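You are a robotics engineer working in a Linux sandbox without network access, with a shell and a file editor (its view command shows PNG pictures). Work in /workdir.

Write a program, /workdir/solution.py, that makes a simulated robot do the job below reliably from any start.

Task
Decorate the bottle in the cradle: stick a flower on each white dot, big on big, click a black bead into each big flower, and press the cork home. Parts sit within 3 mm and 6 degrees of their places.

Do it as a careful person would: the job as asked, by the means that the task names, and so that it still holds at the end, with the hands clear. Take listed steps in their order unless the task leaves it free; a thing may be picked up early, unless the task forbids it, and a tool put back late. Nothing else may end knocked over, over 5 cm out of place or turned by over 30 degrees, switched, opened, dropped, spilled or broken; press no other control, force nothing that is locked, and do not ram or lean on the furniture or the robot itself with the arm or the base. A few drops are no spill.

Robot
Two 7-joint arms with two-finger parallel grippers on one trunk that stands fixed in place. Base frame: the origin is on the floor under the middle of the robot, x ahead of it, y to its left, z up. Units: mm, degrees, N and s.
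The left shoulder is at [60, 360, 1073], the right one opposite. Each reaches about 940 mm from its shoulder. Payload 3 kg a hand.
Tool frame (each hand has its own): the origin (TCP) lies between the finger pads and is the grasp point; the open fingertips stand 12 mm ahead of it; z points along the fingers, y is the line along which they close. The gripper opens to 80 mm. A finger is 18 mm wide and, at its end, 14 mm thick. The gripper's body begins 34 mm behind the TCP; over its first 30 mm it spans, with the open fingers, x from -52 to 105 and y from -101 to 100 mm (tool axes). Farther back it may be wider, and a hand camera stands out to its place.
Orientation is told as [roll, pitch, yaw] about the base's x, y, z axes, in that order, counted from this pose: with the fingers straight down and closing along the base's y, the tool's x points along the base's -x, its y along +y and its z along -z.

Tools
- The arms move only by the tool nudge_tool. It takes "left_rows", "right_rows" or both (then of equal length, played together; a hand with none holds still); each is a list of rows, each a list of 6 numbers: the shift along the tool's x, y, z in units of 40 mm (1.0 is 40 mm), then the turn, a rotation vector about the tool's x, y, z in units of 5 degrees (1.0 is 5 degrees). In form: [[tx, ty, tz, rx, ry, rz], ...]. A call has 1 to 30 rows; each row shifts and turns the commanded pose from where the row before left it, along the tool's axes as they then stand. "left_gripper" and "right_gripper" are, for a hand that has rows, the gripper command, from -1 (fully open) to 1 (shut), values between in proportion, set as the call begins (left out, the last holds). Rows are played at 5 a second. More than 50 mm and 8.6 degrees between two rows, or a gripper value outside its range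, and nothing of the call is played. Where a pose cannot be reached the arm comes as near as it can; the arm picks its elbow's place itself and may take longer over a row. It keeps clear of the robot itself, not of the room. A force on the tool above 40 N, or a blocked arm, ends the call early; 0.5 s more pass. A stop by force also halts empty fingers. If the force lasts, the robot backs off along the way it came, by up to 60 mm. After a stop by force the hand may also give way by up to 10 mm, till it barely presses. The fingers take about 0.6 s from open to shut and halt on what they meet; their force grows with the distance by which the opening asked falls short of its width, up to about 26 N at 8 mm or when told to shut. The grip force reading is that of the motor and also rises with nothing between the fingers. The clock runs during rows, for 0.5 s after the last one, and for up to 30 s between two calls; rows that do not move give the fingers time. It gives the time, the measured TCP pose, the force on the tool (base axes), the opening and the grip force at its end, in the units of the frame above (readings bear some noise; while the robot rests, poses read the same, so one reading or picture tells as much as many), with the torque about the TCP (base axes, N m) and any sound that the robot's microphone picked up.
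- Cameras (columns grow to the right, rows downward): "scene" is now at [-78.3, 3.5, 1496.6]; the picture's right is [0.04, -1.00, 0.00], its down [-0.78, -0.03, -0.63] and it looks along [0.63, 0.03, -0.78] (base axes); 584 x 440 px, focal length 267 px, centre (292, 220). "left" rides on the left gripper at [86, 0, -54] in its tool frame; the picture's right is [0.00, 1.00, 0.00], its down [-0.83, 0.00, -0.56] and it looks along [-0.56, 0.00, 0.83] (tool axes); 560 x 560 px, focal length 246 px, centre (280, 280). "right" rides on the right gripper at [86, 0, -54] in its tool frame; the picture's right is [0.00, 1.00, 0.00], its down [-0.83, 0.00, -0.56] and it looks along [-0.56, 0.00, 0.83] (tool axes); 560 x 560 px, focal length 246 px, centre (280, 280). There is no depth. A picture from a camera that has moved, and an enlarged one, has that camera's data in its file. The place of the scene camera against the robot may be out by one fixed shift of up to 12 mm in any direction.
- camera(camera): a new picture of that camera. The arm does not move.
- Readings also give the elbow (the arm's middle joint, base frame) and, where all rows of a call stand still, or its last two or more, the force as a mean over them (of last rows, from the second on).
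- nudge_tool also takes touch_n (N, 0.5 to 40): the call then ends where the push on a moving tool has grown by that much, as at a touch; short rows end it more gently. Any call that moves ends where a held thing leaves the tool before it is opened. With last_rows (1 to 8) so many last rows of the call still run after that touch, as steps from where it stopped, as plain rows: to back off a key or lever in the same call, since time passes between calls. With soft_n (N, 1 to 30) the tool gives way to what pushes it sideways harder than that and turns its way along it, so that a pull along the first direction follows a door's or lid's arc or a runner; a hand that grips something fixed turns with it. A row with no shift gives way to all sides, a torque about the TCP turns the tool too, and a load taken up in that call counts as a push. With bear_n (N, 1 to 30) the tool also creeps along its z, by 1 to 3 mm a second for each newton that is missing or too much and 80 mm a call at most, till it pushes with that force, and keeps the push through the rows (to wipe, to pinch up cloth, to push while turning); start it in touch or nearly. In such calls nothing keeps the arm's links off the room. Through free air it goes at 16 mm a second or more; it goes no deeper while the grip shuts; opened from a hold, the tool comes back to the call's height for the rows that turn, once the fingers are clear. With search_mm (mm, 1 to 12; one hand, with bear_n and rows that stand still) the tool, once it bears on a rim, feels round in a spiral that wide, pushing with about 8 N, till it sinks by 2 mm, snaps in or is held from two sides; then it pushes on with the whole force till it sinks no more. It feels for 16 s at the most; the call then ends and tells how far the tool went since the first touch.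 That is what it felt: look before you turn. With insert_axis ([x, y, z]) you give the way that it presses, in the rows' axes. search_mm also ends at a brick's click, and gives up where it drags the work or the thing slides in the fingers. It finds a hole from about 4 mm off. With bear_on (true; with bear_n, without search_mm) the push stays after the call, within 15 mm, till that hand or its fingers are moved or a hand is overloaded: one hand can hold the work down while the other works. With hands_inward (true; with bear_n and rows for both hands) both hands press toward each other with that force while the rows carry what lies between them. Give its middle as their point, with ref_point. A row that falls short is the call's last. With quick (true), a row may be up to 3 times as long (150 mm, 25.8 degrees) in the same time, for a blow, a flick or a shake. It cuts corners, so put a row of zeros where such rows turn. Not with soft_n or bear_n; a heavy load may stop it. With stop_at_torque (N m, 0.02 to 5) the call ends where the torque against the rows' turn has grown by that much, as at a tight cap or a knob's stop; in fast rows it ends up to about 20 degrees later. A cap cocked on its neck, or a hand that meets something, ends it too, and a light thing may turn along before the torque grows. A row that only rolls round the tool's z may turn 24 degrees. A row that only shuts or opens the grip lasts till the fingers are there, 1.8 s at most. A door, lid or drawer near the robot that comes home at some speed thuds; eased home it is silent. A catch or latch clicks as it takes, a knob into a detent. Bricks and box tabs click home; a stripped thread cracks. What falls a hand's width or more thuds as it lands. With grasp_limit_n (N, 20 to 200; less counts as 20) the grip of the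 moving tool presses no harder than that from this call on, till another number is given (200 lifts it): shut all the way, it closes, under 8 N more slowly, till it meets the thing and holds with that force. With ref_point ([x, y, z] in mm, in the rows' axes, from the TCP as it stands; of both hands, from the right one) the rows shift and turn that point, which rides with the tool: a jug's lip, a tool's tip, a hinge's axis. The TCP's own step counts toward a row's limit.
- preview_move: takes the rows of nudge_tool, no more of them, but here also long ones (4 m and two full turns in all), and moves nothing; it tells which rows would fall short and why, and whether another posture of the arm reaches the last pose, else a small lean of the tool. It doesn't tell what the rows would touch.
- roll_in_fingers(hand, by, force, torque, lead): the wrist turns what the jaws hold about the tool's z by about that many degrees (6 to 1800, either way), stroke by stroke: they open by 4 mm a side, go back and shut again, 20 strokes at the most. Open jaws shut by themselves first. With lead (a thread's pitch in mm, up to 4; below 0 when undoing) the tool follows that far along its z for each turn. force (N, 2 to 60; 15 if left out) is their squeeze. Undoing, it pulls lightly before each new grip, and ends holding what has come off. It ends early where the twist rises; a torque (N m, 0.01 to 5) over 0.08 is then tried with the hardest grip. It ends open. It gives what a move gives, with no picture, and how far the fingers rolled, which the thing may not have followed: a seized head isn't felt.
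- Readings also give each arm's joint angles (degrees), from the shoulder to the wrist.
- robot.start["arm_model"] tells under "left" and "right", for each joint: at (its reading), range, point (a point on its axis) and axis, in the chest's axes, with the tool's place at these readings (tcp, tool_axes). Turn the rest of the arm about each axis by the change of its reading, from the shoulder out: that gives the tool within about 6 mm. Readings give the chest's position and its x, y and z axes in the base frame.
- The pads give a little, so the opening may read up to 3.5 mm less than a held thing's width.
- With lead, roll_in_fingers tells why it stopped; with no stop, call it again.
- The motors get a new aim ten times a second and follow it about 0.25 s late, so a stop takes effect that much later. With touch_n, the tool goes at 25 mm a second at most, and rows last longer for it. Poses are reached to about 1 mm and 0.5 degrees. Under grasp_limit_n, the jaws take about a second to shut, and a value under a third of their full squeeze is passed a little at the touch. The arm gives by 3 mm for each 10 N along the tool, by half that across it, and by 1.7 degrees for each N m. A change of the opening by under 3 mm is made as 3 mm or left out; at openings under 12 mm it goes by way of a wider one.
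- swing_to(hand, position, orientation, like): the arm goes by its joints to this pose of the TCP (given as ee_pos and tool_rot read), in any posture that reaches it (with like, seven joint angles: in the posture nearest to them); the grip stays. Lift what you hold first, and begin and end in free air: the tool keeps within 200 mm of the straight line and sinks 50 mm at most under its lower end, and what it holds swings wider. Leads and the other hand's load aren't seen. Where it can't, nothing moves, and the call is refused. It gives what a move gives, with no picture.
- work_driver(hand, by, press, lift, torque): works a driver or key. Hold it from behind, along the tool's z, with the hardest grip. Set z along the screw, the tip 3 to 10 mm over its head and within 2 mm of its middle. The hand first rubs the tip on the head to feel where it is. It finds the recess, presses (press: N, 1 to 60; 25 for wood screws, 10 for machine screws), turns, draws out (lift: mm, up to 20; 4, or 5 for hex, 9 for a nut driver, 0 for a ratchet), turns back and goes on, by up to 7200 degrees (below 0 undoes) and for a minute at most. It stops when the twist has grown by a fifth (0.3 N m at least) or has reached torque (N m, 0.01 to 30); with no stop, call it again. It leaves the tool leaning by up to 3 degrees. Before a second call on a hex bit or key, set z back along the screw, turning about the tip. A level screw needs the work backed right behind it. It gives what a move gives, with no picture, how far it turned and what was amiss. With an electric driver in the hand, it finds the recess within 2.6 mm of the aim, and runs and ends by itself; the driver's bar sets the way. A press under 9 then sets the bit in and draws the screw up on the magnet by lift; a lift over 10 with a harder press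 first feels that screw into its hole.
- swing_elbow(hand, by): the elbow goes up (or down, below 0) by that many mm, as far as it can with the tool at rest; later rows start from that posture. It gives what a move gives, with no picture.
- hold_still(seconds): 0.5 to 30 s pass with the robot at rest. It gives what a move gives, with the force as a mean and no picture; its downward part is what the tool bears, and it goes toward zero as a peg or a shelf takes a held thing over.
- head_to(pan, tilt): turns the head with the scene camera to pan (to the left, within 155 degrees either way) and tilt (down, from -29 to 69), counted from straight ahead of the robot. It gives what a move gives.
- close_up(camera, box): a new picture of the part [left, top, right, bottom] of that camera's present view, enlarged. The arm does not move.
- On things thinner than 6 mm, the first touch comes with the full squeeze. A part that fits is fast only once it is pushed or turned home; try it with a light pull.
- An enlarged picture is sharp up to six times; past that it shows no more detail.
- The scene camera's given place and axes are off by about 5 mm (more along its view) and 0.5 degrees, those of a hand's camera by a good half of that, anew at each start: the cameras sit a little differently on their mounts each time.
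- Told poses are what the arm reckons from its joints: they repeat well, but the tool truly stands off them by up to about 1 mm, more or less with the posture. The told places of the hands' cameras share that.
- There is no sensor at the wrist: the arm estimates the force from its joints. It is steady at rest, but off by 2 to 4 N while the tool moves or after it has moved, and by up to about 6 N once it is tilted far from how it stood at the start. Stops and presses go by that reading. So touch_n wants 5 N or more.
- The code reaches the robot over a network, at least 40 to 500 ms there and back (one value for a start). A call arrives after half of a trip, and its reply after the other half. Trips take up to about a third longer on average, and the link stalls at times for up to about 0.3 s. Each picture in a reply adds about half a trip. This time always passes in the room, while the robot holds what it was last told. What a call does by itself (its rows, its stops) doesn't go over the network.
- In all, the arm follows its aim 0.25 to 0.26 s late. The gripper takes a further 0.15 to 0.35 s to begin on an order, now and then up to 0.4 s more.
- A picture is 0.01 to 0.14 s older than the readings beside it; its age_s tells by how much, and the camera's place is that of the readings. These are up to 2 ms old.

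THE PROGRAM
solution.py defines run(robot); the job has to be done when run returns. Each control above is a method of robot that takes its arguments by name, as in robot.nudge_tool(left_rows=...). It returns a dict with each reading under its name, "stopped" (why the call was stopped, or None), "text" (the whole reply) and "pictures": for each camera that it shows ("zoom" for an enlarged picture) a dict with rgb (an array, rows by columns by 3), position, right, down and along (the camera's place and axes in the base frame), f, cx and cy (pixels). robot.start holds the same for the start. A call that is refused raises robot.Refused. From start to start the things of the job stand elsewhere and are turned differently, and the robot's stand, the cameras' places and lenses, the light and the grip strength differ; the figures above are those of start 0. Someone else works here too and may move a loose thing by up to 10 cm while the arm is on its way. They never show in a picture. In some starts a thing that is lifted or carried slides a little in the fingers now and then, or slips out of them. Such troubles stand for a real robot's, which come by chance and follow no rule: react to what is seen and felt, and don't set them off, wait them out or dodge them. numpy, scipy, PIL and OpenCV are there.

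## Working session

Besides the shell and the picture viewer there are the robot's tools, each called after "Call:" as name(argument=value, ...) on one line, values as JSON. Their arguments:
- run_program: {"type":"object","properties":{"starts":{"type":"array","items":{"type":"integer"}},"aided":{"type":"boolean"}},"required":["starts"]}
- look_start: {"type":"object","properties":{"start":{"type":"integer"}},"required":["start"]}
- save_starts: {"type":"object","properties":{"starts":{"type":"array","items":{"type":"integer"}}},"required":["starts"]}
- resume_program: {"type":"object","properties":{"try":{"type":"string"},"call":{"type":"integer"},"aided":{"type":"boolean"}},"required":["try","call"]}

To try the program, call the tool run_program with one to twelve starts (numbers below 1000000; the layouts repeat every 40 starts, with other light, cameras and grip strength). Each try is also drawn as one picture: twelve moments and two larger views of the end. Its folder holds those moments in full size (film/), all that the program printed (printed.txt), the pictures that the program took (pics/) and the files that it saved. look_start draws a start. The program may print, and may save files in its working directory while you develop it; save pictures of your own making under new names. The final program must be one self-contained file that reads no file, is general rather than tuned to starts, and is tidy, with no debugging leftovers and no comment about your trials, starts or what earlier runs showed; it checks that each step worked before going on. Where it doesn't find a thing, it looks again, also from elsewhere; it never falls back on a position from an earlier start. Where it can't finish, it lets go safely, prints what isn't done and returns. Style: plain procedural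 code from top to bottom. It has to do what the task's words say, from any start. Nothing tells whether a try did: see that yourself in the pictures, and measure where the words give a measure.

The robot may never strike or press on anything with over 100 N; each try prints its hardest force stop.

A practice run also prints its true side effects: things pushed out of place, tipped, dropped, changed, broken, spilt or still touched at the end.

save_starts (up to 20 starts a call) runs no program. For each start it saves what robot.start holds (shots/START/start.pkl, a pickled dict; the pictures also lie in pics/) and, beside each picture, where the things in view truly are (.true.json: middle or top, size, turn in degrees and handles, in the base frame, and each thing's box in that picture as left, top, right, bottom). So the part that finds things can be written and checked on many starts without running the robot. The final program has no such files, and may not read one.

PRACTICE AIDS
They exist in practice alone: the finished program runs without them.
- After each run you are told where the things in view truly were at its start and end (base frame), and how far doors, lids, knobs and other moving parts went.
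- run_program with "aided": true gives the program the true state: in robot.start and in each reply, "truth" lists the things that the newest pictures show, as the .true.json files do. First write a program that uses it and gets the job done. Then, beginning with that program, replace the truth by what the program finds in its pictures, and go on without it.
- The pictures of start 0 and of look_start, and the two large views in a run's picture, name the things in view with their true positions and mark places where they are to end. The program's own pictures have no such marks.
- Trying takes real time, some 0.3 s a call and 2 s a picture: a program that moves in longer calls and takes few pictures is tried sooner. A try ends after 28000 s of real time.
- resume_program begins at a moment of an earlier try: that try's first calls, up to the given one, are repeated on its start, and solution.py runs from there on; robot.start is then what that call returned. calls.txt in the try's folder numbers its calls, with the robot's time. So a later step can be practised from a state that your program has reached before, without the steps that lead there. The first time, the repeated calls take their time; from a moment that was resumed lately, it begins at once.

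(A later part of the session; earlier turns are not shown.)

```bash
cd /workdir; cat src/c_vision.py src/d_shapes.py src/e_bottle.py
```

```text
# ---------------------------------------------------------------- pictures

def as_view(picture, camera):
    """A picture with the place and axes of its camera, corrected by the calibration."""
    axes = np.array([picture["right"], picture["down"], picture["along"]]).T
    view = {"rgb": picture["rgb"], "f": picture["f"], "mid": np.r_[picture["cx"], picture["cy"]],
            "eye": np.array(picture["position"]), "axes": axes, "camera": camera}
    if camera in HANDS:
        view.update(pose=state[camera]["pose"], opening=state[camera]["opening"])
        view = remounted(view, state[camera]["mount"])
    return view


def remounted(view, mount):
    """The view after a shift and a turn of its camera on the mount, and a shift in the room."""
    eye = view["eye"] + view["axes"] @ mount[:3] + mount[6:]
    return dict(view, eye=eye, axes=view["axes"] @ turn(mount[3:6]))


def pixels_of(view, points):
    seen = (points - view["eye"]) @ view["axes"]
    return view["mid"] + view["f"] * seen[..., :2] / seen[..., 2:]


def rays_of(view, pixels):
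    flat = (np.asarray(pixels, float) - view["mid"]) / view["f"]
    return np.concatenate([flat, np.ones_like(flat[..., :1])], -1) @ view["axes"].T


def on_level(view, pixels, height):
    """Where the pixels lie on a level plane."""
    rays = rays_of(view, pixels)
    return view["eye"] + rays * (height - view["eye"][2]) / rays[..., 2:]


def scale_at(view, point):
    """Pixels for each mm at a point."""
    return view["f"] / ((point - view["eye"]) @ view["axes"][:, 2])


def picture(camera):
    return as_view(state["robot"].camera(camera=camera)["pictures"][camera], camera)


def enlarged(camera, middle, half, size=(560, 560)):
    """An enlarged picture of a square about a pixel."""
    half = int(np.clip(half, size[0] / 12 + 1, min(size) / 2))
    left, top = np.clip(np.round(middle).astype(int) - half, 0, np.array(size) - 2 * half).tolist()
    reply = state["robot"].close_up(camera=camera, box=[left, top, left + 2 * half, top + 2 * half])
    return as_view(reply["pictures"]["zoom"], camera)


def close_up(hand, point, radius):
    """An enlarged picture, from the hand's camera, of what lies within a radius of a point."""
    arm = state[hand]
    tool = axes_of(arm["pose"])
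    axes = np.c_[[0, 1, 0], np.cross(CAMERA_SIGHT, [0, 1, 0]), CAMERA_SIGHT]
    lens = state["robot"].start["pictures"][hand]
    view = remounted({"eye": arm["pose"][:3] + tool @ CAMERA_PLACE, "axes": tool @ axes,
                      "f": lens["f"], "mid": np.r_[lens["cx"], lens["cy"]]}, arm["mount"])
    return enlarged(hand, pixels_of(view, point), 1.1 * radius * scale_at(view, point))


def face(hand, point, distance, sights=(-UP,), aside=0):
    """Bring the hand's camera to face a point, looking so many degrees aside of the sights."""
    aim = CAMERA_PLACE + CAMERA_SIGHT * distance
    poses = np.array([pose_with(point, aim, 0, pitch, yaw)
                      for pitch in range(-30, 46, 15) for yaw in range(-240, 241, 20)])
    poses = poses[clearance(poses, 80, obstacles()) > 20]
    if not len(poses):
        return False
    apart = np.min([angle_between(axes_of(poses) @ CAMERA_SIGHT, sight) for sight in sights], 0)
    hidden = screened(point + revolved([(9, 3)], 6), carried(poses, CAMERA_PLACE[None])).mean(1)
    cost = strain(hand, poses) + effort(hand, poses) + np.abs(apart - aside) / 12 + 3 * hidden
    make_room_for(hand)
    return any(travel(hand, poses[k], 80) for k in cheapest(cost, 15))


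def smooth_colours(view, blur=1.0):
    """Red, green and blue of a picture, with the grain taken out."""
    return cv2.GaussianBlur(view["rgb"].astype(np.float32), (0, 0), blur).transpose(2, 0, 1)


def blobs(mask, least):
    """The connected patches of a mask, largest first, each as an array of pixels."""
    count, labels, stats, _ = cv2.connectedComponentsWithStats(mask.astype(np.uint8))
    order = [k for k in 1 + np.argsort(-stats[1:, 4]) if stats[k, 4] >= least]
    return [np.argwhere(labels == k)[:, ::-1] + 0.5 for k in order[:60]]


def filled(view, pixels, grow=0):
    """A mask of the hull round these pixels, grown by so many pixels."""
    mask = np.zeros(view["rgb"].shape[:2], np.uint8)
    hull = cv2.convexHull(np.clip(pixels, -5000, 5000).astype(np.int32))
    cv2.fillConvexPoly(mask, hull, 1)
    if grow >= 1:
        cv2.polylines(mask, [hull], True, 1, int(2 * grow))
    return mask > 0


def sample(image, pixels):
    grid = (pixels - 0.5).astype(np.float32)
    return cv2.remap(image, grid[..., 0], grid[..., 1], cv2.INTER_LINEAR,
                     borderMode=cv2.BORDER_REPLICATE)


def find_circle(view, image, centre, radius, reach):
    """The rim of a nearly level disc that is brighter than its surroundings.

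    Gives its centre, its radius and the share of the rim that was seen.
    """
    angles = np.linspace(0, 2 * np.pi, 60, endpoint=False)
    spokes = np.c_[np.cos(angles), np.sin(angles)]
    oval = np.c_[np.cos(2 * angles), np.sin(2 * angles)]
    for reach in (reach, reach / 2, reach / 4):
        radii = np.linspace(radius - reach, radius + reach, 61)
        flat = spokes[:, None] * radii[:, None]
        shades = sample(image, pixels_of(view, centre + flat @ np.eye(2, 3)))
        drops = cv2.GaussianBlur(-np.gradient(shades, axis=1), (0, 1), 2)
        rim = flat[np.arange(len(flat)), drops.argmax(1)]
        fit = least_squares(lambda x: np.linalg.norm(rim - x[:2], axis=1) - x[2] - oval @ x[3:],
                            [0, 0, radius, 0, 0], loss="cauchy", f_scale=reach / 10)
        centre, radius = centre + np.r_[fit.x[:2], 0], fit.x[2]
    limit = 0.1 + 0.6 / scale_at(view, centre)
    return centre, radius, np.mean((np.abs(fit.fun) < limit) & (drops.max(1) > 0))


# ---------------------------------------------------------------- shapes

def revolved(profile, count=24):
    """Points round the z axis for a profile of (radius, z)."""
    angles = np.linspace(0, 2 * np.pi, count, endpoint=False)
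    return np.array([[r * np.cos(a), r * np.sin(a), z] for r, z in profile for a in angles])


def flower_shape(spread, length, width):
    """Five oval petals with rounded tops, the first one along x."""
    profile = [(0.92, -4.5), (1, -2), (0.99, 2.1), (0.86, 3.6), (0.55, 4.5)]
    petal = revolved(profile) * [length, width, 1] + [spread, 0, 0]
    petal = np.vstack([petal, revolved([(2, -4.5), (2, 4.5)], 10)])
    return [petal @ turn(UP * 72 * k).T for k in range(5)]


def bottle_shape():
    """The flat bottle on its side, in the bench frame."""
    rings = [(-52, 22, 18), (-48, 34, 20), (-38, 46.5, 22), (-24, 51.5, 22), (94, 47.5, 22),
             (100, 45, 20), (102.5, 40, 16)]
    angles = np.linspace(0, 2 * np.pi, 40, endpoint=False)
    across, high = [np.sign(w) * np.abs(w) ** 0.5 for w in (np.cos(angles), np.sin(angles))]
    body = [np.c_[np.full(len(angles), u), across * v, high * z] for u, v, z in rings]
    neck = revolved([(13.5, -102), (15, -100), (17.5, -86)])[:, [2, 0, 1]]
    return [np.vstack(body), neck]


# A shape is a list of convex pieces. A part has its origin in the middle of the band where it
# is gripped, and goes in along its -z.
HEADS = {"bead": [(5.35, -3.9), (5.8, -3.3), (5.8, 3.5), (3.4, 6)],
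         "cork": [(14.5, -9.5), (15.9, -8.5), (15.9, 7.5), (13.8, 9.5)]}
SHAPES = {
    "big": flower_shape(8.7, 5.25, 5.45),
    "small": flower_shape(5.35, 3.65, 3.55),
    "bead": [revolved(HEADS["bead"]), revolved([(1.5, -9.9), (2.25, -8.6), (2.25, -3)])],
    "cork": [revolved(HEADS["cork"]), revolved([(8.5, -25.5), (10.5, -23), (10.5, -9)])],
    "bottle": bottle_shape()}
COMPASS = np.array([[np.cos(a), np.sin(a)] for a in np.arange(48) * np.pi / 24])


def points_of(part):
    return np.vstack(SHAPES[part["kind"]]) @ part["axes"].T + part["centre"]


def tilt_of(part):
    return angle_between(part["axes"][:, 2], UP)


def outline_of(view, pixels):
    """How far a patch of pixels reaches in each direction of the picture."""
    hull = cv2.convexHull(pixels.astype(np.float32))[:, 0]
    ends = hull[(hull @ COMPASS.T).argmax(0)]
    inside = ((ends > 2) & (ends < np.array(view["rgb"].shape[1::-1]) - 2)).all(1)
    return {"view": view, "reach": (ends * COMPASS).sum(1) + 0.3, "use": inside}


def fit_shape(part, outlines, shift=(50, 50, 50), twist=(0.01, 0.01, 90), soft=1):
    """Move a part till it fills its outlines.

    `shift` and `twist` tell how far it may be off along and about each axis of the room.
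    The result has a "misfit" in mm.
    """
    def moved(x):
        return dict(part, centre=part["centre"] + x[:3], axes=turn(x[3:]) @ part["axes"])

    def misses(x):
        points = points_of(moved(x))
        return np.concatenate([
            line["use"] * ((pixels_of(line["view"], points) @ COMPASS.T).max(0) - line["reach"])
            / scale_at(line["view"], part["centre"]) for line in outlines])

    def residuals(x):
        errors = misses(x)
        return np.r_[errors / (1 + (errors / soft) ** 2) ** 0.25, x / np.r_[shift, twist]]

    x = least_squares(residuals, np.full(6, 0.01), x_scale=[1, 1, 1, 5, 5, 5], max_nfev=30).x
    return dict(moved(x), misfit=np.abs(misses(x)).mean())


# ---------------------------------------------------------------- the bottle and the cameras

def blue_patches(view, least):
    red, green, blue = smooth_colours(view)
    mask = (blue > 1.6 * red + 12) & (blue > 1.2 * green)
    return blobs(cv2.morphologyEx(mask.astype(np.uint8), cv2.MORPH_CLOSE, np.ones((3, 3))), least)


def white_patches(view, patch):
    """The white patches that lie within a blue one."""
    red, green, blue = smooth_colours(view)
    body = filled(view, patch)
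    white = body & (red > 0.72 * blue) & (blue > 0.8 * red) & (red > 0.5 * np.median(blue[body]))
    return blobs(white, max(6, len(patch) / 400))


def dot_count(view, patch):
    """How many filled ellipses of white a blue patch has."""
    count = 0
    for spot in white_patches(view, patch):
        long, short = np.sqrt(np.linalg.eigvalsh(np.cov(spot.T)))[::-1]
        count += long < 3 * short and abs(len(spot) / (4 * np.pi * long * short) - 1) < 0.05
    return count


def fit_bottle(view, patch):
    """The level bottle that best fills a blue patch."""
    ray = rays_of(view, patch.mean(0))
    distance = view["f"] * np.sqrt(15000 / filled(view, patch).sum())
    guesses = [{"kind": "bottle", "centre": view["eye"] + ray * distance, "axes": turn(UP * yaw)}
               for yaw in range(0, 360, 45)]
    fits = [fit_shape(guess, [outline_of(view, patch)], (500,) * 3, (0.01, 0.01, 500), soft=2)
            for guess in guesses]
    return min(fits, key=lambda fit: fit["misfit"])


def find_bottle():
    """Look round with the head for the blue bottle that has white dots."""
    robot = state["robot"]
    pan, tilt = robot.start["head pan, tilt"]
    for aim in [None, (pan - 20, tilt), (pan + 20, tilt), (0, 35), (0, 65), (-45, 50), (45, 50)]:
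        if aim:
            robot.head_to(pan=aim[0], tilt=aim[1])
        scene = picture("scene")
        size = scene["rgb"].shape[1::-1]
        for patch in blue_patches(scene, 80)[:5]:
            view = enlarged("scene", patch.mean(0), 0.7 * np.ptp(patch, axis=0).max(), size)
            for body in blue_patches(view, 3000)[:2]:
                if dot_count(view, body) >= 3:
                    bottle = fit_bottle(view, body)
                    if bottle["misfit"] < 4:
                        return bottle
    raise Trouble("the bottle with the white dots was not found")


def dots_in(view, patch, height):
    """Centre and radius of each white dot that a view shows, on a level plane."""
    red = smooth_colours(view)[0]
    dots = []
    for spot in white_patches(view, patch):
        points = on_level(view, spot, height)
        radius = np.sqrt(2 * points[:, :2].var(0).sum())
        if 4 < radius < 14:
            centre, radius, seen = find_circle(view, red, points.mean(0), radius, 2.5)
            if seen > 0.7:
                dots.append((centre, radius))
    return dots


def notch_pixels(view):
    """The two black notches between the shut finger pads, or None."""
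    shade = cv2.GaussianBlur(np.log(view["rgb"].mean(2) + 6), (0, 0), 3)
    pits = np.minimum(*[cv2.morphologyEx(shade, cv2.MORPH_BLACKHAT, np.ones(size))
                        for size in ((1, 25), (25, 1))])
    spots = blobs(pits > max(0.2, 0.4 * pits.max()), 12)
    spots = [(spot.mean(0), sample(pits, spot.mean(0)[None, None])[0, 0]) for spot in spots]
    expected = pixels_of(view, view["pose"][:3] + PAD_NOTCHES @ axes_of(view["pose"]).T)
    apart = expected[1, 1] - expected[0, 1]
    pairs = [(depth_a * depth_b, np.array([a, b])) for a, depth_a in spots for b, depth_b in spots
             if abs(a[0] - b[0]) < 8 and 0.82 < (b[1] - a[1]) / apart < 1.25]
    return max(pairs, key=lambda pair: pair[0])[1] if pairs else None


def calibration_views(hand):
    """Views of the bottle from above and from well-spread sides."""
    views = []
    for aside in (0, 38, 38, 38):
        sights = [view["axes"][:, 2] for view in views] or [-UP]
        if face(hand, from_bench(UP * BOTTLE_TOP), 230, sights, aside):
            views.append(close_up(hand, from_bench([0, 0, 0]), 135))
    return views


def calibrate(hand):
    """Find how the hand's camera truly sits, and with it the bottle and its dots."""
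    arm = state[hand]
    arm["mount"] = np.zeros(9)
    views = calibration_views(hand)
    if len(views) < 2:
        return False
    set_opening(hand, 0)
    shut = enlarged(hand, [280, 380], 55)
    notches = notch_pixels(shut)
    views = [view for view in views if blue_patches(view, 3000)]
    patches = [blue_patches(view, 3000)[0] for view in views]
    if len(views) < 2:
        return False
    offset = np.mean([view["pose"][:3] + axes_of(view["pose"]) @ CAMERA_PLACE - view["eye"]
                      for view in views + [shut]], 0)

    outlines = [outline_of(view, patch) for view, patch in zip(views, patches)]
    bottle = fit_shape(state["bench"], outlines)
    height = bottle["centre"][2] + BOTTLE_TOP
    dots, sightings = [], []
    for view, patch in zip(views, patches):
        for centre, radius in dots_in(view, patch, height):
            near = [k for k, dot in enumerate(dots) if np.linalg.norm(dot[0] - centre) < 16]
            if not near:
                dots.append((centre, radius))
            sightings.append((view, pixels_of(view, centre), near[0] if near else len(dots) - 1))

    def residuals(x):
        mount = np.r_[x[:6], offset]
        centres = np.c_[x[7:].reshape(-1, 2), np.full(len(dots), x[6])]
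        errors = [(pixels_of(remounted(view, mount), centres[k]) - pixel) / scale_at(view, centres[k])
                  for view, pixel, k in sightings]
        if notches is not None:
            marks = shut["pose"][:3] + PAD_NOTCHES @ axes_of(shut["pose"]).T
            errors += list(3 * (pixels_of(remounted(shut, mount), marks) - notches)
                           / scale_at(shut, marks[0]))
        return np.r_[np.ravel(errors), x[:3] / 30, x[3:6]]

    if len(sightings) < 8:
        return False
    x = np.r_[np.zeros(6), height, np.ravel([dot[0][:2] for dot in dots])]
    x = least_squares(residuals, x, loss="soft_l1", f_scale=0.5).x
    if np.median(np.abs(residuals(x))) > 0.6:
        return False
    arm["mount"] = np.r_[x[:6], offset]
    outlines = [dict(line, view=remounted(line["view"], arm["mount"])) for line in outlines]
    bottle["centre"][2] = x[6] - BOTTLE_TOP
    bottle = fit_shape(bottle, outlines, (50, 50, 0.01))
    print(hand, 'misfit', bottle["misfit"])  # DEV
    if bottle["misfit"] > 1.5:
        return False
    state["bench"] = state["bottle"] = arm["bench"] = bottle
    arm["dots"] = [{"centre": np.r_[x[7 + 2 * k:9 + 2 * k], x[6]], "radius": dot[1]}
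                   for k, dot in enumerate(dots) if sum(s[2] == k for s in sightings) >= 2]
    white = np.median([view["rgb"][int(pixel[1]), int(pixel[0])] for view, pixel, _ in sightings], 0)
    arm["white"] = white / white[1]
    print(hand, 'mount', arm["mount"].round(2), 'res %.2f' % np.median(np.abs(residuals(x))), 'n', len(sightings), notches is not None, 'bench', arm["bench"]["centre"].round(1), 'yaw %.2f' % np.degrees(np.arctan2(*arm["bench"]["axes"][1::-1, 0])), 'misfit %.2f' % arm["bench"]["misfit"])  # DEV
    return True
```

```bash
cd /workdir; cat src/f_parts.py src/g_find.py
```

```text
# ---------------------------------------------------------------- seeing the parts

def true_colours(view):
    """Red, green and blue of a hand camera's picture, without the camera's colour cast."""
    white = state[view["camera"]]["white"].astype(np.float32)
    return smooth_colours(view, 1.2) / white[:, None, None] + 2


def shade_of(view, family):
    """A picture in which parts of a family are darker than what lies round them."""
    if family not in view:
        red, green, blue = true_colours(view)
        if family == "rims":
            shade = 0.25 * np.sqrt(np.dstack([red, green, blue]))
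        elif family == "flower":
            shade = 3 * np.clip(blue / green + np.abs(red / green - 1.12) / 2, 0.3, 1)
        elif family == "bead":
            shade = 0.35 * np.sqrt(np.abs(red - blue) + np.abs(red - green) + 0.5 * green)
        else:
            shade = (5 * np.clip(green / red, 0.72, 0.86) + 0.8 * np.log(green)
                     + 2 * np.clip(blue / red - 1.3, 0, 1))
        view[family] = shade
    return view[family]


def hidden_by_hand(view):
    """A mask of the fingers and the gripper's body in a hand camera's picture."""
    if "hidden" not in view:
        inner = view["opening"] / 2
        boxes = [block([-30, 33], [-100, 100], [-60, -33], 0)]
        for side in (-1, 1):
            boxes.append(block([-9.5, 9.5], side * (inner + np.array([0, 15])), [-8, 12.5], 0))
            boxes.append(block([-12, 12], side * (inner + np.array([0, 30])), [-34, -8], 0))
        corners = [view["pose"][:3] + box[:, :3] @ axes_of(view["pose"]).T for box in boxes]
        view["hidden"] = np.any([filled(view, pixels_of(view, box), 3) for box in corners], 0)
    return view["hidden"]


def silhouette(part, view):
    """Points of a part that lie on its outline in a view, and the outward normals there."""
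    points, normals = [], []
    covered = hidden_by_hand(view).astype(np.uint8)
    for piece in SHAPES[part["kind"]][:1 if part.get("sunk") else None]:
        piece = piece @ part["axes"].T + part["centre"]
        flat = pixels_of(view, piece)
        hull = cv2.convexHull(flat.astype(np.float32), returnPoints=False)[:, 0]
        cv2.fillConvexPoly(covered, np.round(8 * flat[hull] - 4).astype(np.int32), 1, shift=3)
        loop = np.r_[hull, hull[0]]
        run = np.r_[0, np.linalg.norm(np.diff(flat[loop], axis=0), axis=1).cumsum()]
        marks = np.arange(0, run[-1], 0.6 * scale_at(view, part["centre"]))
        points.append(np.transpose([np.interp(marks, run, piece[loop, k]) for k in range(3)]))
        rim = pixels_of(view, points[-1])
        normals.append(unit(np.roll(rim, -1, 0) - np.roll(rim, 1, 0))[:, ::-1] * [1, -1])
    points, normals = np.vstack(points), np.vstack(normals)
    covered[[0, -1]] = covered[:, [0, -1]] = 1
    beside = (pixels_of(view, points) + 3 * normals).astype(int).clip(0, len(covered) - 1)
    free = (covered[beside[:, 1], beside[:, 0]] == 0) & ~screened(points, view["eye"])
    return points[free], normals[free]


def rims(part, view):
    """Points on the round edges of a bead's or cork's head that face a view, and normals there."""
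    profile = np.array(HEADS[part["kind"]])
    sides = np.diff(np.vstack([profile[0] * [0, 1], profile, profile[-1] * [0, 1]]), axis=0)
    faces = revolved(unit(sides[:, ::-1] * [1, -1]), 60).reshape(-1, 60, 3) @ part["axes"].T
    points = revolved(profile, 60).reshape(-1, 60, 3) @ part["axes"].T + part["centre"]
    sights = unit(view["eye"] - points)
    facing = np.maximum((faces[:-1] * sights).sum(2), (faces[1:] * sights).sum(2)) > 0.05
    flat = pixels_of(view, points)
    normals = unit(np.roll(flat, -1, 1) - np.roll(flat, 1, 1))[..., ::-1] * [1, -1]
    at = flat.astype(int).clip(0, len(view["rgb"]) - 1)
    free = facing & ~hidden_by_hand(view)[at[..., 1], at[..., 0]]
    return points[free], normals[free]


def edges_near(part, view, reach):
    """For each point of the outline: how far outside it the picture's edge lies, and how clear
    that edge is; and how the point moves outward with each shift and turn of the part."""
    by_rims = part.get("gripped") and part["kind"] in HEADS
    points, normals = rims(part, view) if by_rims else silhouette(part, view)
    if len(points) < 3:
        return np.zeros(0), np.zeros(0), np.zeros((0, 6))
    offsets = np.arange(-reach - 0.3, reach + 0.31, 0.1)
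    across = normals[:, None] * offsets[:, None] * scale_at(view, part["centre"])
    shades = sample(shade_of(view, "rims" if by_rims else FAMILY[part["kind"]]),
                    pixels_of(view, points)[:, None] + across)
    shades = cv2.GaussianBlur(shades, (0, 1), 1.5)
    rises = shades[:, 6:] - shades[:, :-6]
    if by_rims:
        rises = np.linalg.norm(rises, axis=2)
    elif part["kind"] == "bead":
        rises = np.maximum(rises, -0.5 * rises)
    best = (rises * (1 - 0.5 * (offsets[3:-3] / reach) ** 2)).argmax(1)
    clear = np.clip(rises[np.arange(len(best)), best] / 0.3, 0, 1)
    sights = (points - view["eye"]) @ view["axes"]
    slant = -(normals * sights[:, :2]).sum(1) / sights[:, 2]
    outward = np.c_[normals, slant] @ view["axes"].T
    levers = np.radians(np.cross(points - part["centre"], outward))
    return offsets[3:-3][best], clear, np.c_[outward, levers]


def fit_part(part, views, doubt=(5, 5, 5, 30, 30, 30), axes=np.eye(6), reaches=(3, 2.4, 1.8, 1.2, 0.8, 0.6)):
    """Move a part till its outline lies on the edges in the views.

    `doubt` tells how far it may be off along and about the given axes. The result has a
    "match", the share of its outline that is borne out by an edge, and tells if it is "shown".
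    """
    basis = axes * doubt
    moved = np.zeros(6)
    for reach in reaches:
        found = [edges_near(part, view, reach) for view in views]
        misses, clear, slopes = [np.concatenate(column) for column in zip(*found)]
        slopes, change = slopes @ basis, np.zeros(6)
        for _ in range(3):
            weights = 3 * clear / (1 + (3 * (misses - slopes @ change) / reach) ** 2) / reach
            change = np.linalg.solve((slopes.T * weights) @ slopes + np.eye(6),
                                     (slopes.T * weights) @ misses - moved)
        moved += change
        step = basis @ change
        part = dict(part, centre=part["centre"] + step[:3], axes=turn(step[3:]) @ part["axes"])
    agreement = clear * np.exp(-((misses - slopes @ change) / 0.25) ** 2)
    return dict(part, match=agreement.sum() / max(len(agreement), 20), shown=len(agreement) > 25)


# ---------------------------------------------------------------- finding the parts

def ring_of(image, radius, count):
    """The image as it is at points on a ring round each pixel."""
    shifts = np.round(revolved([(radius, 0)], count)[:, :2]).astype(int)
    return [np.roll(image, shift, (0, 1)) for shift in shifts]


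def peaks(strength, least, apart):
    """Row, column and strength of the peaks of an image that lie well apart."""
    strength, found = strength.copy(), []
    while strength.max() > least and len(found) < 12:
        row, column = np.unravel_index(strength.argmax(), strength.shape)
        found.append((row, column, strength.max()))
        cv2.circle(strength, (int(column), int(row)), int(apart(strength.max())), 0, -1)
    return found


def sightings(view, middle, half):
    """Rough guesses at the parts that a view shows in a square about a point."""
    steps = np.arange(-half, half + 1.0)
    plan = to_bench(middle) + np.dstack(np.meshgrid(steps, steps, [0]))
    plan[..., 2] = ground_under(plan, [TABLE, BOARD, BOTTLE[1]]) + 5.5
    grid = from_bench(plan)
    pixels = pixels_of(view, grid)
    bottle = points_of(state["bottle"])
    behind_bottle = filled(view, pixels_of(view, np.vstack([bottle, bottle + UP * 8])))
    seen = (np.isfinite(ground_under(plan, WORK_AREA))
            & ((pixels > 0) & (pixels < len(view["rgb"]))).all(2)
            & ((grid - view["eye"]) @ view["axes"][:, 2] > 0)
            & (sample(hidden_by_hand(view).astype(np.float32), pixels) == 0)
            & ((sample(behind_bottle.astype(np.float32), pixels) == 0) | (plan[..., 2] > 0)))

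    def plan_of(image):
        return sample(cv2.GaussianBlur(image, (0, 0), 0.3 * scale_at(view, middle)), pixels)

    def depth_of(mask, gaps):
        disc = cv2.getStructuringElement(cv2.MORPH_ELLIPSE, (gaps, gaps))
        whole = cv2.morphologyEx(np.pad(mask & seen, 9).astype(np.uint8), cv2.MORPH_CLOSE, disc)
        return cv2.GaussianBlur(cv2.distanceTransform(whole, cv2.DIST_L2, 5), (0, 0), 1)[9:-9, 9:-9]

    dark = cv2.morphologyEx(plan_of(shade_of(view, "bead")), cv2.MORPH_OPEN, np.ones((3, 3)))
    inner = np.percentile(ring_of(dark, 2, 4) + ring_of(dark, 4, 8), 70, axis=0)
    contrast = cv2.GaussianBlur(np.percentile(ring_of(dark, 9.5, 16), 30, axis=0) / inner, (0, 0), 1)
    red, green, blue = colours = np.array([cv2.blur(plan_of(c), (4, 4)) for c in true_colours(view)])
    black = seen & (colours.max(0) < 1.35 * colours.min(0)) & (dark < 2.6)
    brown = (green < 0.8 * red) & (blue < 0.9 * green)
    found = [("big" if depth > 8 else "small", row, column, depth / 4) for row, column, depth
             in peaks(depth_of(plan_of(shade_of(view, "flower")) < 1.4, 9), 3.2, lambda depth: 1.6 * depth + 4)]
    found += [("bead", *peak) for peak in peaks(contrast * black, 1.12, lambda _: 11)]
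    found += [("cork", row, column, depth / 6) for row, column, depth
              in peaks(depth_of(brown, 3), 6, lambda _: 40)]
    return [{"kind": kind, "centre": grid[row, column], "axes": np.eye(3), "sure": sure}
            for kind, row, column, sure in found]


def gap_between(a, b):
    return np.linalg.norm((a["centre"] - b["centre"])[:2])


def alike(a, b, within):
    return FAMILY[a["kind"]] == FAMILY[b["kind"]] and gap_between(a, b) < within


def forget(*parts):
    state["loose"] = [other for other in state["loose"] if not any(other is part for part in parts)]


def look_over(hand, point, half, distance):
    """Look down at a square of the bench and note the loose parts in it."""
    if face(hand, point, distance):
        for part in sightings(close_up(hand, point, 1.15 * half), point, half):
            same = [known for known in state["loose"] + fitted() if alike(part, known, 10)]
            if all(known["sure"] < part["sure"] for known in same):
                forget(*same)
                state["loose"].append(part)


def nearest_hand(point):
    return min(state["hands"], key=lambda hand: np.linalg.norm(point - SHOULDERS[hand]))


def survey(rows, half, distance):
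    """Look over the bench afresh, square by square."""
    state["loose"] = []
    points = [from_bench([u, v, BOARD_TOP]) for u in np.arange(-350 + half, 500, 1.3 * half) for v in rows]
    for hand in state["hands"]:
        for point in points:
            if nearest_hand(point) == hand:
                look_over(hand, point, half, distance)


def relief(flower, view):
    """How deeply the face that the view shows is grooved: the glued underside is smooth."""
    radius = SHAPES[flower["kind"]][0][:, 0].max()
    height = 4.4 * np.sign((view["eye"] - flower["centre"]) @ flower["axes"][:, 2])
    rings = revolved([(share * radius, height) for share in (0.35, 0.45, 0.55)], 72)
    pixels = pixels_of(view, rings @ flower["axes"].T + flower["centre"]).reshape(3, 72, 2)
    shades = sample(np.log(smooth_colours(view, 1.5).sum(0) + 1), pixels)
    return np.abs(np.fft.rfft(shades)[:, 5:21:5]).mean() / 36


def right_way_up(hand, flower, views):
    """The flower with its axis pointing out of its grooved face."""
    def slant(view):
        return 90 - abs(90 - angle_between(view["eye"] - flower["centre"], flower["axes"][:, 2]))

    for side in (1, -1):
        if min(map(slant, views)) > 50 and face(hand, flower["centre"], 170, [side * flower["axes"][:, 2]]):
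            views = views + [close_up(hand, flower["centre"], 26)]
            flower = fit_part(flower, views)
    view = min(views, key=slant)
    top_shows = (view["eye"] - flower["centre"]) @ flower["axes"][:, 2] > 0
    if slant(view) < 60 and top_shows != (relief(flower, view) > 0.007):
        flower = fit_part(dict(flower, axes=flower["axes"] @ turn([180, 0, 0])), views)
    return flower


def best_fit(kinds, centre, views):
    """The part, of these kinds and however it lies about a point, that best matches the views."""
    guesses = []
    for kind in kinds:
        if FAMILY[kind] == "flower":
            lies = [(0, 0, spin) for spin in (0, 24, 48)]
            lies += [(way, tilt, spin) for tilt in (40, 90) for way in range(0, 360, 60) for spin in (0, 36)]
        else:
            lies = [(way, tilt, 0) for tilt in (90, 135) for way in range(0, 360, 30)]
            lies += [(0, 0, 0), (0, 180, 0)]
        guesses += [{"kind": kind, "centre": centre, "axes": axes}
                    for axes in Rotation.from_euler("ZXZ", lies, degrees=True).as_matrix()]
    wide = 6 if kinds == ["cork"] else 3
    fits = [fit_part(guess, views, reaches=(wide, wide, 2, 1)) for guess in guesses]
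    fits = [fit_part(fit, views, reaches=(1.6, 1.2, 0.8, 0.6))
            for fit in sorted(fits, key=lambda fit: -fit["match"])[:6]]
    return max(fits, key=lambda fit: fit["match"])


def meeting_point(views, points):
    """Where the sight lines from the views through the points come closest together."""
    flats = [np.eye(3) - np.outer(*[unit(point - view["eye"])] * 2) for view, point in zip(views, points)]
    flats.append(0.02 * np.eye(3))
    return np.linalg.solve(sum(flats), sum(flat @ point for flat, point in zip(flats, points + points[:1])))


def rested(part):
    """The part, set level and on the ground under it where it nearly is so already."""
    axis, tilt = part["axes"][:, 2], tilt_of(part)
    even = 90 * round(tilt / 90)
    if abs(tilt - even) < 8:
        part = dict(part, axes=turn(unit(np.cross(UP, axis)) * (even - tilt)) @ part["axes"])
    lowest = to_bench(points_of(part))[:, 2].min()
    gap = ground_under(to_bench(part["centre"]), GROUND) - lowest
    return dict(part, centre=part["centre"] + UP * (0.6 * gap if abs(gap) < 3 else 0))


def inspect(part):
    """Look closely, from two sides, at what was sighted, and note how it truly lies."""
    hand = nearest_hand(part["centre"])
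    spot, views, centres = part, [], []
    for aside in (0, 35):
        if face(hand, spot["centre"], 165, [view["axes"][:, 2] for view in views] or [-UP], aside):
            views.append(close_up(hand, spot["centre"], 40 if part["kind"] == "cork" else 28))
            near = [other for other in sightings(views[-1], spot["centre"], 40) if alike(other, spot, 18)
                    and not any(alike(other, done, 7) for done in fitted())]
            if not near and not centres:
                break
            spot = min(near, key=lambda other: gap_between(other, spot), default=spot)
            centres.append(spot["centre"])
    forget(part)
    if len(centres) < 2:
        return None
    kinds = [kind for kind in FAMILY if FAMILY[kind] == FAMILY[part["kind"]]]
    part = best_fit(kinds, meeting_point(views, centres), views)
    log('fit', part)  # DEV
    if part["match"] < 0.48:
        return None
    if FAMILY[part["kind"]] == "flower":
        part = right_way_up(hand, part, views)
    forget(*[other for other in state["loose"] if alike(other, part, 12)])
    state["loose"].append(dict(rested(part), sure=9))
    return state["loose"][-1]


def find(kind, near):
    """A loose part of this kind, freshly measured; the bench is searched again if need be."""
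    def doubt(part):
        return (np.linalg.norm(part["centre"] - near) + 1000 * (part["kind"] != kind)
                + 20000 * max(0, SURE - part["sure"]))

    for search in [None, ([-40], 150, 330), ([-115, 70], 100, 230), ([-150, -30, 90], 85, 200)]:
        if search:
            survey(*search)
        for _ in range(7):
            hopes = [part for part in state["loose"] if FAMILY[part["kind"]] == FAMILY[kind]
                     and (part["kind"] == kind or "match" not in part)]
            if not hopes:
                break
            rough = min(hopes, key=doubt)
            part = inspect(rough)
            if part and part["kind"] == kind:
                return part
            if not part and rough["sure"] > SURE:
                look_over(nearest_hand(rough["centre"]), rough["centre"], 125, 280)
                forget(*[other for other in state["loose"] if alike(other, rough, 4)])
    raise Trouble(f"no loose {NAMES[kind]} was found")
```

```bash
cd /workdir; cat src/h_plan.py src/i_act.py
```

```text
# ---------------------------------------------------------------- planning

def in_hand(part, pose):
    """A part of the room in the frame of the tool."""
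    axes = axes_of(pose)
    return dict(part, centre=(part["centre"] - pose[:3]) @ axes, axes=axes.T @ part["axes"])


def in_room(held, pose):
    axes = axes_of(pose)
    return dict(held, centre=pose[:3] + axes @ held["centre"], axes=axes @ held["axes"])


def width_of(held):
    return np.ptp(points_of(held)[:, 1])


def shortfall(kind, centres, axes):
    """How far short of its seat a held part must stay to keep the fingertips off the work."""
    corners = block([-PAD_HALF_WIDTH, PAD_HALF_WIDTH], [0], [FINGERTIP, -6], 0)[:, :3]
    ahead = (centres * axes).sum(-1) - (axes @ corners.T).min(-1)
    return np.maximum(0, ahead - SHOULDER[kind] + 0.7)


def wound(poses):
    """The poses at each winding of the wrist, and for each the row that it came from."""
    poses = np.c_[poses[:, :5], (poses[:, 5] + 180) % 360 - 180]
    every = np.vstack([poses + [0, 0, 0, 0, 0, turns * 360] for turns in (0, -1, 1)])
    keep = np.abs(every[:, 5]) < 275
    return every[keep], np.tile(np.arange(len(poses)), 3)[keep]


def pose_costs(hand, poses, openings, columns):
    """What speaks against each pose: nearness of obstacles, strain, and the way there."""
    costs = np.full(len(poses), np.inf)
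    for opening in np.unique(openings):
        rows = np.flatnonzero(np.broadcast_to(openings, len(poses)) == opening)
        rows = rows[clearance(poses[rows], opening, columns) > 0.2]
        if len(rows):
            gaps = clearance(poses[rows] + np.r_[4 * UP, 0, 0, 0], opening, columns)
            costs[rows] = 3 * np.exp(-gaps / 2)
    free = np.isfinite(costs)
    if free.any():
        costs[free] += strain(hand, poses[free]) + effort(hand, poses[free]) / 4
    return costs


def grips(hand, part, to_fit):
    """Poses in which the fingers would hold the part, with an opening and a cost for each.

    A grip `to_fit` has to be square to the part and to leave its lower end free.
    """
    kind, axis = part["kind"], part["axes"][:, 2]
    across = part["axes"][:, 0] if abs(axis[2]) > 0.98 else np.cross(UP, axis)
    first = np.degrees(np.arctan2(across[1], across[0])) - 90
    rolls = (0, -10, 10, -20, 20, -30, 30) if kind == "cork" else (0,)
    angles = np.array([[0, 0, 0, roll, pitch, first + yaw] for roll in rolls
                       for pitch in range(-35, 51, 5) for yaw in range(0, 360, 9)])
    skew = np.degrees(np.arcsin(np.abs(axes_of(angles)[:, :, 1] @ axis).clip(0, 1)))
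    keep = skew < (10 if to_fit else 91 if kind == "bead" else 35)
    angles, skew = angles[keep], skew[keep]
    axes = axes_of(angles)
    spans = np.einsum("pi,ni->np", points_of(part) - part["centre"], axes[:, :, 1])
    widths = np.ptp(spans, axis=1)
    openings = np.ceil(widths / 2) * 2 + 5
    middles = part["centre"] + axes[:, :, 1] * (spans.max(1) + spans.min(1))[:, None] / 2
    forward = unit(np.cross(axes[:, :, 1], UP))
    columns = [column for column in obstacles(part) if gap_beside(to_bench(part["centre"]), column) < 60]
    tips = np.array([np.vstack([fingertips(opening), fingertips(width - 1)])[:, :3]
                     for opening, width in zip(openings, widths)]) @ axes.transpose(0, 2, 1)
    lying = np.einsum("nij,i->nj", axes, axis)
    patch = block(*[size * np.array([-1, 0, 1]) for size in CONTACT[kind]], [0], 0)[:, :2]
    patch = (patch[:, :1] * lying[:, None, ::2]
             + patch[:, 1:] * unit(lying[:, None, 2::-2] * [1, -1] + 1e-9))
    best, poses = np.full(len(angles), np.inf), angles.copy()
    for offset in np.arange(-7.5, 8, 1.5):
        places = middles - axes[:, :, 2] * (2 if kind == "cork" else 5) + forward * offset
        points = to_bench(places[:, None] + tips)
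        least = (ground_under(points, columns, 1.2) + 0.7 - points[..., 2]).max(1).clip(0)
        for lift in (0, 0.7, 1.5, 2.5):
            lifted = places + np.outer(least + lift, UP)
            centres = np.einsum("nij,ni->nj", axes, part["centre"] - lifted)
            touches = centres[:, None, ::2] + patch
            margins = np.minimum(PAD_HALF_WIDTH - np.abs(touches[..., 0]), FINGERTIP - touches[..., 1])
            hold = np.clip(margins / 3 + 0.5, 0, 1).mean(1)
            short = shortfall(kind, centres, lying) * to_fit
            costs = 6 * (1 - hold) + 0.02 * np.abs(centres[:, 0]) + 0.6 * short + 0.05 * lift
            costs[(hold < 0.4) | (short > MAY_STOP_SHORT[kind] - 0.05)] = np.inf
            poses[costs < best, :3] = lifted[costs < best]
            best = np.minimum(best, costs)
    best += np.minimum(skew, 25) / 6 + np.abs(angles[:, 3]) / 15 + np.abs(angles[:, 4]) / 60
    if FAMILY[kind] == "flower":
        best += 1.5 * (widths - widths.min()) / (0.045 * widths.min())
    poses, rows = wound(poses[np.isfinite(best)])
    best, openings = best[np.isfinite(best)][rows], openings[np.isfinite(best)][rows]
    for side, pose in state["tried"]:
        best += (side == hand) * (0.7 + 2 * (np.abs(poses - pose).max(1) < 25))
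    return poses, openings, best + pose_costs(hand, poses, openings, obstacles(part))


def poses_about(centre, axis, point, pointing):
    """Poses, all round an axis of the room, that lay a point and a line of the tool on it."""
    first = Rotation.align_vectors([axis], [pointing])[0].as_matrix()
    axes = turn(np.outer(np.arange(0, 360, 6), axis)) @ first
    poses = np.c_[centre - axes @ point, angles_of(axes)]
    return wound(poses[(np.abs(poses[:, 3]) < 45) & (np.abs(poses[:, 4]) < 83)])[0]


def seatings(hand, held, seat, but=None, slack=0.8):
    """Poses in which the held part would sit in its seat, with a cost for each."""
    kind, pointing = held["kind"], unit(held["axes"][:, 2] * [1, 0, 1])
    short = shortfall(kind, held["centre"], pointing)
    outward = seat["axes"][:, 2]
    poses = poses_about(seat["centre"] + outward * (SHOULDER[kind] + short), outward, held["centre"], pointing)
    costs = pose_costs(hand, poses + np.r_[slack * outward, 0, 0, 0], width_of(held) + 4, obstacles(but))
    return poses, costs + np.abs(poses[:, 3]) / 15


def layings(hand, held, but=None):
    """Poses that would lay the held part on a free spot of the board, ready for a better grip."""
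    columns = [column for column in obstacles(but) if column not in (TABLE, BOARD, SHEET)]
    spots = block(np.arange(-180, 281, 20), np.arange(-100, 41, 20), [BOARD_TOP], 0)[:, :3]
    room = np.min([gap_beside(spots, column) for column in columns], 0)
    room = np.minimum(room, 25 + np.abs(gap_beside(spots, SHEET)))
    handy = np.abs(np.linalg.norm(from_bench(spots) - SHOULDERS[hand], axis=1) - 680)
    shared = np.max([np.linalg.norm(from_bench(spots) - place, axis=1) for place in SHOULDERS.values()], 0)
    spot = spots[np.argmax(6 * room.clip(max=50) - handy / 2 - (shared - 780).clip(0))]
    spot = from_bench([spot[0], spot[1], ground_under(spot, GROUND)])
    poses = np.array([pose_with(spot, held["centre"], 0, pitch, yaw)
                      for pitch in range(-35, 51, 5) for yaw in range(-260, 261, 20)])
    bottoms = carried(poses, points_of(held))[..., 2].min(1)
    lowest = np.minimum(bottoms, carried(poses, fingertips(30)[:, :3])[..., 2].min(1))
    poses[:, 2] += spot[2] + 0.8 - lowest
    axes = axes_of(poses) @ held["axes"][:, 2]
    tilts = angle_between(axes, UP)
    if FAMILY[held["kind"]] == "flower":
        costs = np.where(tilts < 35, tilts / 15, 6 + np.abs(tilts - 88) / 8)
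    else:
        way = from_bench([-1, 0, 0]) - from_bench([0, 0, 0]) if held["kind"] == "cork" else SHOULDERS[hand] - spot
        costs = np.abs(tilts - 90) / 10 + angle_between(axes * [1, 1, 0] + 1e-9, way * [1, 1, 0]) / 40
    costs += (bottoms - lowest) / 3
    rows = cheapest(costs, 150)
    return poses[rows], costs[rows] + pose_costs(hand, poses[rows], width_of(held) + 8, obstacles(but))


def touchings(hand, point, direction, columns):
    """Poses in which the shut fingertips would bear on a point, best first, each with its tip."""
    found = []
    for lean in (0, -15, 15, -30, 30, 45, 60, 75, -60, -75):
        pointing = turn([0, lean, 0]) @ UP
        tip = np.array([PAD_HALF_WIDTH * np.sign(lean), 0, FINGERTIP])
        poses = poses_about(point - direction, direction, tip, pointing)
        if len(poses):
            costs = pose_costs(hand, poses, 0, columns) + abs(lean) / 30 + np.abs(poses[:, 3]) / 15
            found += [(cost, pose, tip) for cost, pose in zip(costs, poses)]
    return [found[k][1:] for k in cheapest([way[0] for way in found], 15)]


def plans(part, seat):
    """Ways to pick a part up, best first: to fit it in a seat or, with none, to lay it down anew."""
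    found = []
    for hand in seat["hands"] if seat else state["hands"]:
        poses, openings, costs = grips(hand, part, seat is not None)
        onward = {}
        for k in cheapest(costs, 300):
            if len(found) > 5 and costs[k] > sorted(plan["cost"] for plan in found)[5]:
                break
            held = in_hand(part, poses[k])
            lean = round(np.degrees(np.arctan2(*held["axes"][::2, 2])) / 5)
            if lean not in onward:
                ends = seatings(hand, held, seat, part) if seat else layings(hand, held, part)
                onward[lean] = ends[1].min(initial=np.inf)
            if np.isfinite(onward[lean]):
                found.append({"hand": hand, "pose": poses[k], "opening": openings[k],
                              "cost": costs[k] + onward[lean]})
    return sorted(found, key=lambda plan: plan["cost"])


# ---------------------------------------------------------------- handling

def creep(hand, pose, touch):
    """Move slowly to a pose. Tells whether something was touched on the way."""
    stopped = go(hand, [pose], step=1.5, touch_n=touch)
    if stopped and "as much as was asked" not in stopped:
        raise Trouble(f"the {hand} arm was stopped: {stopped}")
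    return bool(stopped)


def rise(hand, height=25):
    """Lift the hand straight up."""
    move(hand, [shifted(state[hand]["pose"], UP * height)], step=12)


def let_go(hand):
    """Open the fingers a little, leave the part where it is, and lift the hand off it."""
    arm = state[hand]
    arm["held"] = None
    set_opening(hand, arm["opening"] + 7)
    rise(hand)


def check_grip(hand):
    held = state[hand]["held"]
    if state[hand]["opening"] < 0.6 * np.ptp(np.vstack(SHAPES[held["kind"]]), axis=0).min() + 2:
        state[hand]["held"] = None
        raise Trouble(f"the {NAMES[held['kind']]} is not between the fingers")


def pick(part, plan):
    """Take a part as planned. Tells whether the hand could get there."""
    hand, pose = plan["hand"], plan["pose"]
    make_room_for(hand)
    if not travel(hand, shifted(pose, UP * 30), plan["opening"] + 8, [pose]):
        return False
    seen = fit_part(part, [close_up(hand, part["centre"], 32)], (3, 3, 0.5, 1, 1, 3))
    log('hover', seen)  # DEV
    forget(part)
    state["tried"].append((hand, pose))
    if not seen["shown"]:
        seen = part
    elif seen["match"] < 0.55 * part["match"]:
        raise Trouble(f"the {NAMES[part['kind']]} is no longer where it was")
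    pose = shifted(pose, seen["centre"] - part["centre"])
    move(hand, [shifted(pose, UP * 14)], opening=plan["opening"])
    move(hand, [shifted(pose, UP * 6)], step=4)
    if creep(hand, pose, 7) and state[hand]["pose"][2] > pose[2] + 2:
        raise Trouble(f"the fingers did not get round the {NAMES[part['kind']]}")
    held = in_hand(seen, state[hand]["pose"])
    print('   at grip', (state[hand]["pose"] - pose).round(1))  # DEV
    play(hand, [STILL] * 6, opening=0)
    state[hand]["held"] = dict(held, centre=held["centre"] * [1, 0, 1])
    check_grip(hand)
    rise(hand)
    check_grip(hand)
    return True


def lay_down(hand):
    """Lay the held part on a free spot of the board."""
    make_room_for(hand)
    held = state[hand]["held"]
    poses, costs = layings(hand, held)
    for k in cheapest(costs, 12):
        if travel(hand, shifted(poses[k], UP * 20), then=[poses[k]]):
            check_grip(hand)
            move(hand, [shifted(poses[k], UP * 6)], step=5)
            creep(hand, poses[k], 6)
            laid = in_room(held, state[hand]["pose"])
            let_go(hand)
            state["loose"].append({"kind": held["kind"], "centre": laid["centre"], "axes": laid["axes"], "sure": 2})
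            return state["loose"][-1]
    raise Trouble(f"there is no way to lay the {NAMES[held['kind']]} down")


def fetch(seat):
    """Get a part into a grip from which it fits a seat, laying it down anew where needed."""
    kind, near = seat["kind"], seat["centre"]
    for _ in range(6):
        part = find(kind, near)
        state["last seen"] = part["centre"]
        for plan in plans(part, seat)[:6]:
            log('plan', part, plan)  # DEV
            if pick(part, plan):
                return plan["hand"]
        for plan in plans(part, None)[:8]:
            log('stage', part, plan)  # DEV
            if pick(part, plan):
                near = state["last seen"] = lay_down(plan["hand"])["centre"]
                break
        else:
            raise Trouble(f"the {NAMES[kind]} cannot be gripped where it lies")
    raise Trouble(f"the {NAMES[kind]} would not lie well for a grip")


def held_as_seen(held, view):
    """How a view shows the held part to sit between the pads, which keep it square to them."""
    tool, closing = axes_of(view["pose"]), np.array([0, 1, 0])
    pointing = unit(held["axes"][:, 2] * [1, 0, 1])
    square = Rotation.align_vectors([pointing], [held["axes"][:, 2]])[0].as_matrix() @ held["axes"]
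    sight = unit(held["centre"] * [1, 0, 1] - CAMERA_PLACE)
    axes = block_diag(*[tool @ np.c_[np.cross(closing, line), closing, line] for line in (sight, pointing)])
    spins = [0] if held["kind"] in HEADS else [0, -20, 20]
    fits = []
    for slide, tip, spin, _ in block([0, -2.5, 2.5], [0, -15, 15], spins, 0):
        guess = dict(held, centre=held["centre"] + slide * np.cross(closing, sight), gripped=True,
                     axes=turn(closing * tip) @ turn(pointing * spin) @ square)
        fits.append(fit_part(in_room(guess, view["pose"]), [view], (2, 0.3, 0.08, 0.3, 3, 10), axes,
                             (2, 1.6, 1.2, 0.8, 0.6)))
    best = max(fits, key=lambda fit: fit["match"] - 0.004 * angle_between(fit["axes"][:, 2], tool @ pointing))
    return dict(best, gripped=False)


def look_at_held(hand):
    """Measure again how the held part sits between the pads."""
    arm = state[hand]
    check_grip(hand)
    held = arm["held"]
    view = close_up(hand, in_room(held, arm["pose"])["centre"], 4 + 0.8 * np.ptp(points_of(held), axis=0).max())
    dump('held', view, held=held)  # DEV
    seen = held_as_seen(held, view)
    log('held', seen, was=held, now=in_hand(seen, arm["pose"]))  # DEV
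    if seen["match"] < 0.45:
        raise Trouble(f"the {NAMES[held['kind']]} does not sit well in the fingers")
    arm["held"] = in_hand(seen, arm["pose"])


def seated(hand, seat, like):
    """The pose, nearest in its angles to a given one, that has the held part in its seat."""
    held, outward = state[hand]["held"], seat["axes"][:, 2]
    pointing = unit(held["axes"][:, 2] * [1, 0, 1])
    tool = axes_of(like)
    tool = Rotation.align_vectors([outward], [tool @ pointing])[0].as_matrix() @ tool
    angles = angles_of(tool)
    angles[2] += 360 * round((like[5] - angles[2]) / 360)
    height = SHOULDER[held["kind"]] + shortfall(held["kind"], held["centre"], pointing)
    return pose_with(seat["centre"] + outward * height, held["centre"], *angles)


def bring(hand, seat):
    """Carry the held part to where the camera sees it and its seat. Gives the seated pose."""
    poses, costs = seatings(hand, state[hand]["held"], seat, slack=2)
    outward = seat["axes"][:, 2]
    for k in cheapest(costs, 15):
        over = shifted(poses[k], outward * 22)
        aside = np.cross(axes_of(over)[:, 1], UP) * (22 + 0.4 * max(0, over[4] - 30))
        hover = shifted(over, aside if outward[2] > 0.5 else 10 * outward + 6 * UP)
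        if travel(hand, hover, then=[over, poses[k]]):
            look_at_held(hand)
            return poses[k]
    raise Trouble(f"the {hand} hand cannot bring the {NAMES[seat['kind']]} to its place")


def bear(hand, direction, force, travel_limit):
    """Move along a line, step by step, till the hand pushes with a force or something snaps.

    The hand gives way to side forces.
    """
    arm = state[hand]
    axes, start, snapped = axes_of(arm["pose"]), arm["pose"][:3], state["snapped"]
    for _ in range(25):
        felt = arm["force"] - arm["idle force"]
        missing = force + felt @ direction
        print('     push %.1f' % ((arm["pose"][:3] - start) @ direction), arm["pose"][:3].round(1), felt.round(1), state['snapped'])  # DEV
        if abs(missing) < 2 or abs((arm["pose"][:3] - start) @ direction) > travel_limit:
            return
        last = state["snapped"] and not snapped
        sideways = felt - direction * (felt @ direction)
        step = direction * np.clip(missing / 2.8, -4, 3) + np.clip(sideways / 12, -0.6, 0.6)
        if play(hand, [[*(step @ axes / 80), 0, 0, 0]] * 2 + [STILL] * 2) or last:
            return


def press(hand, point, direction, force, seconds, but=None):
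    """Press on a point with the shut fingertips. Gives how far past the point they came."""
    arm = state[hand]
    for pose, tip in touchings(hand, point, direction, obstacles(but)):
        if travel(hand, shifted(pose, -14 * direction), 0, [pose]):
            move(hand, [shifted(pose, -5 * direction)], step=3)
            arm["idle force"] = arm["force"]
            print('   press pose', pose.round(1))  # DEV
            if not creep(hand, shifted(pose, 9 * direction), 6):
                raise Trouble("the fingertips met nothing to press on")
            bear(hand, direction, force, 25)
            note(state["robot"].hold_still(seconds=seconds))
            reached = arm["pose"][:3]
            move(hand, [shifted(arm["pose"], -14 * direction)], step=4)
            move(hand, [shifted(pose, -14 * direction)], step=8)
            return (reached + axes_of(pose) @ tip - point) @ direction
    raise Trouble(f"the {hand} hand cannot reach the place to press")


def brace(hand):
    """Stand the shut fingers just behind the end stop of the cradle, so the board cannot slide."""
    along = state["bench"]["axes"][:, 0]
    for pose, _ in touchings(hand, from_bench([END_STOP[1] + 2, 0, -10]), -along, obstacles()):
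        if travel(hand, shifted(pose, 8 * along), 0, [pose]):
            print('   brace', pose.round())  # DEV
            creep(hand, pose, 6)
            return
    raise Trouble(f"the {hand} hand cannot reach the end stop of the cradle")
```

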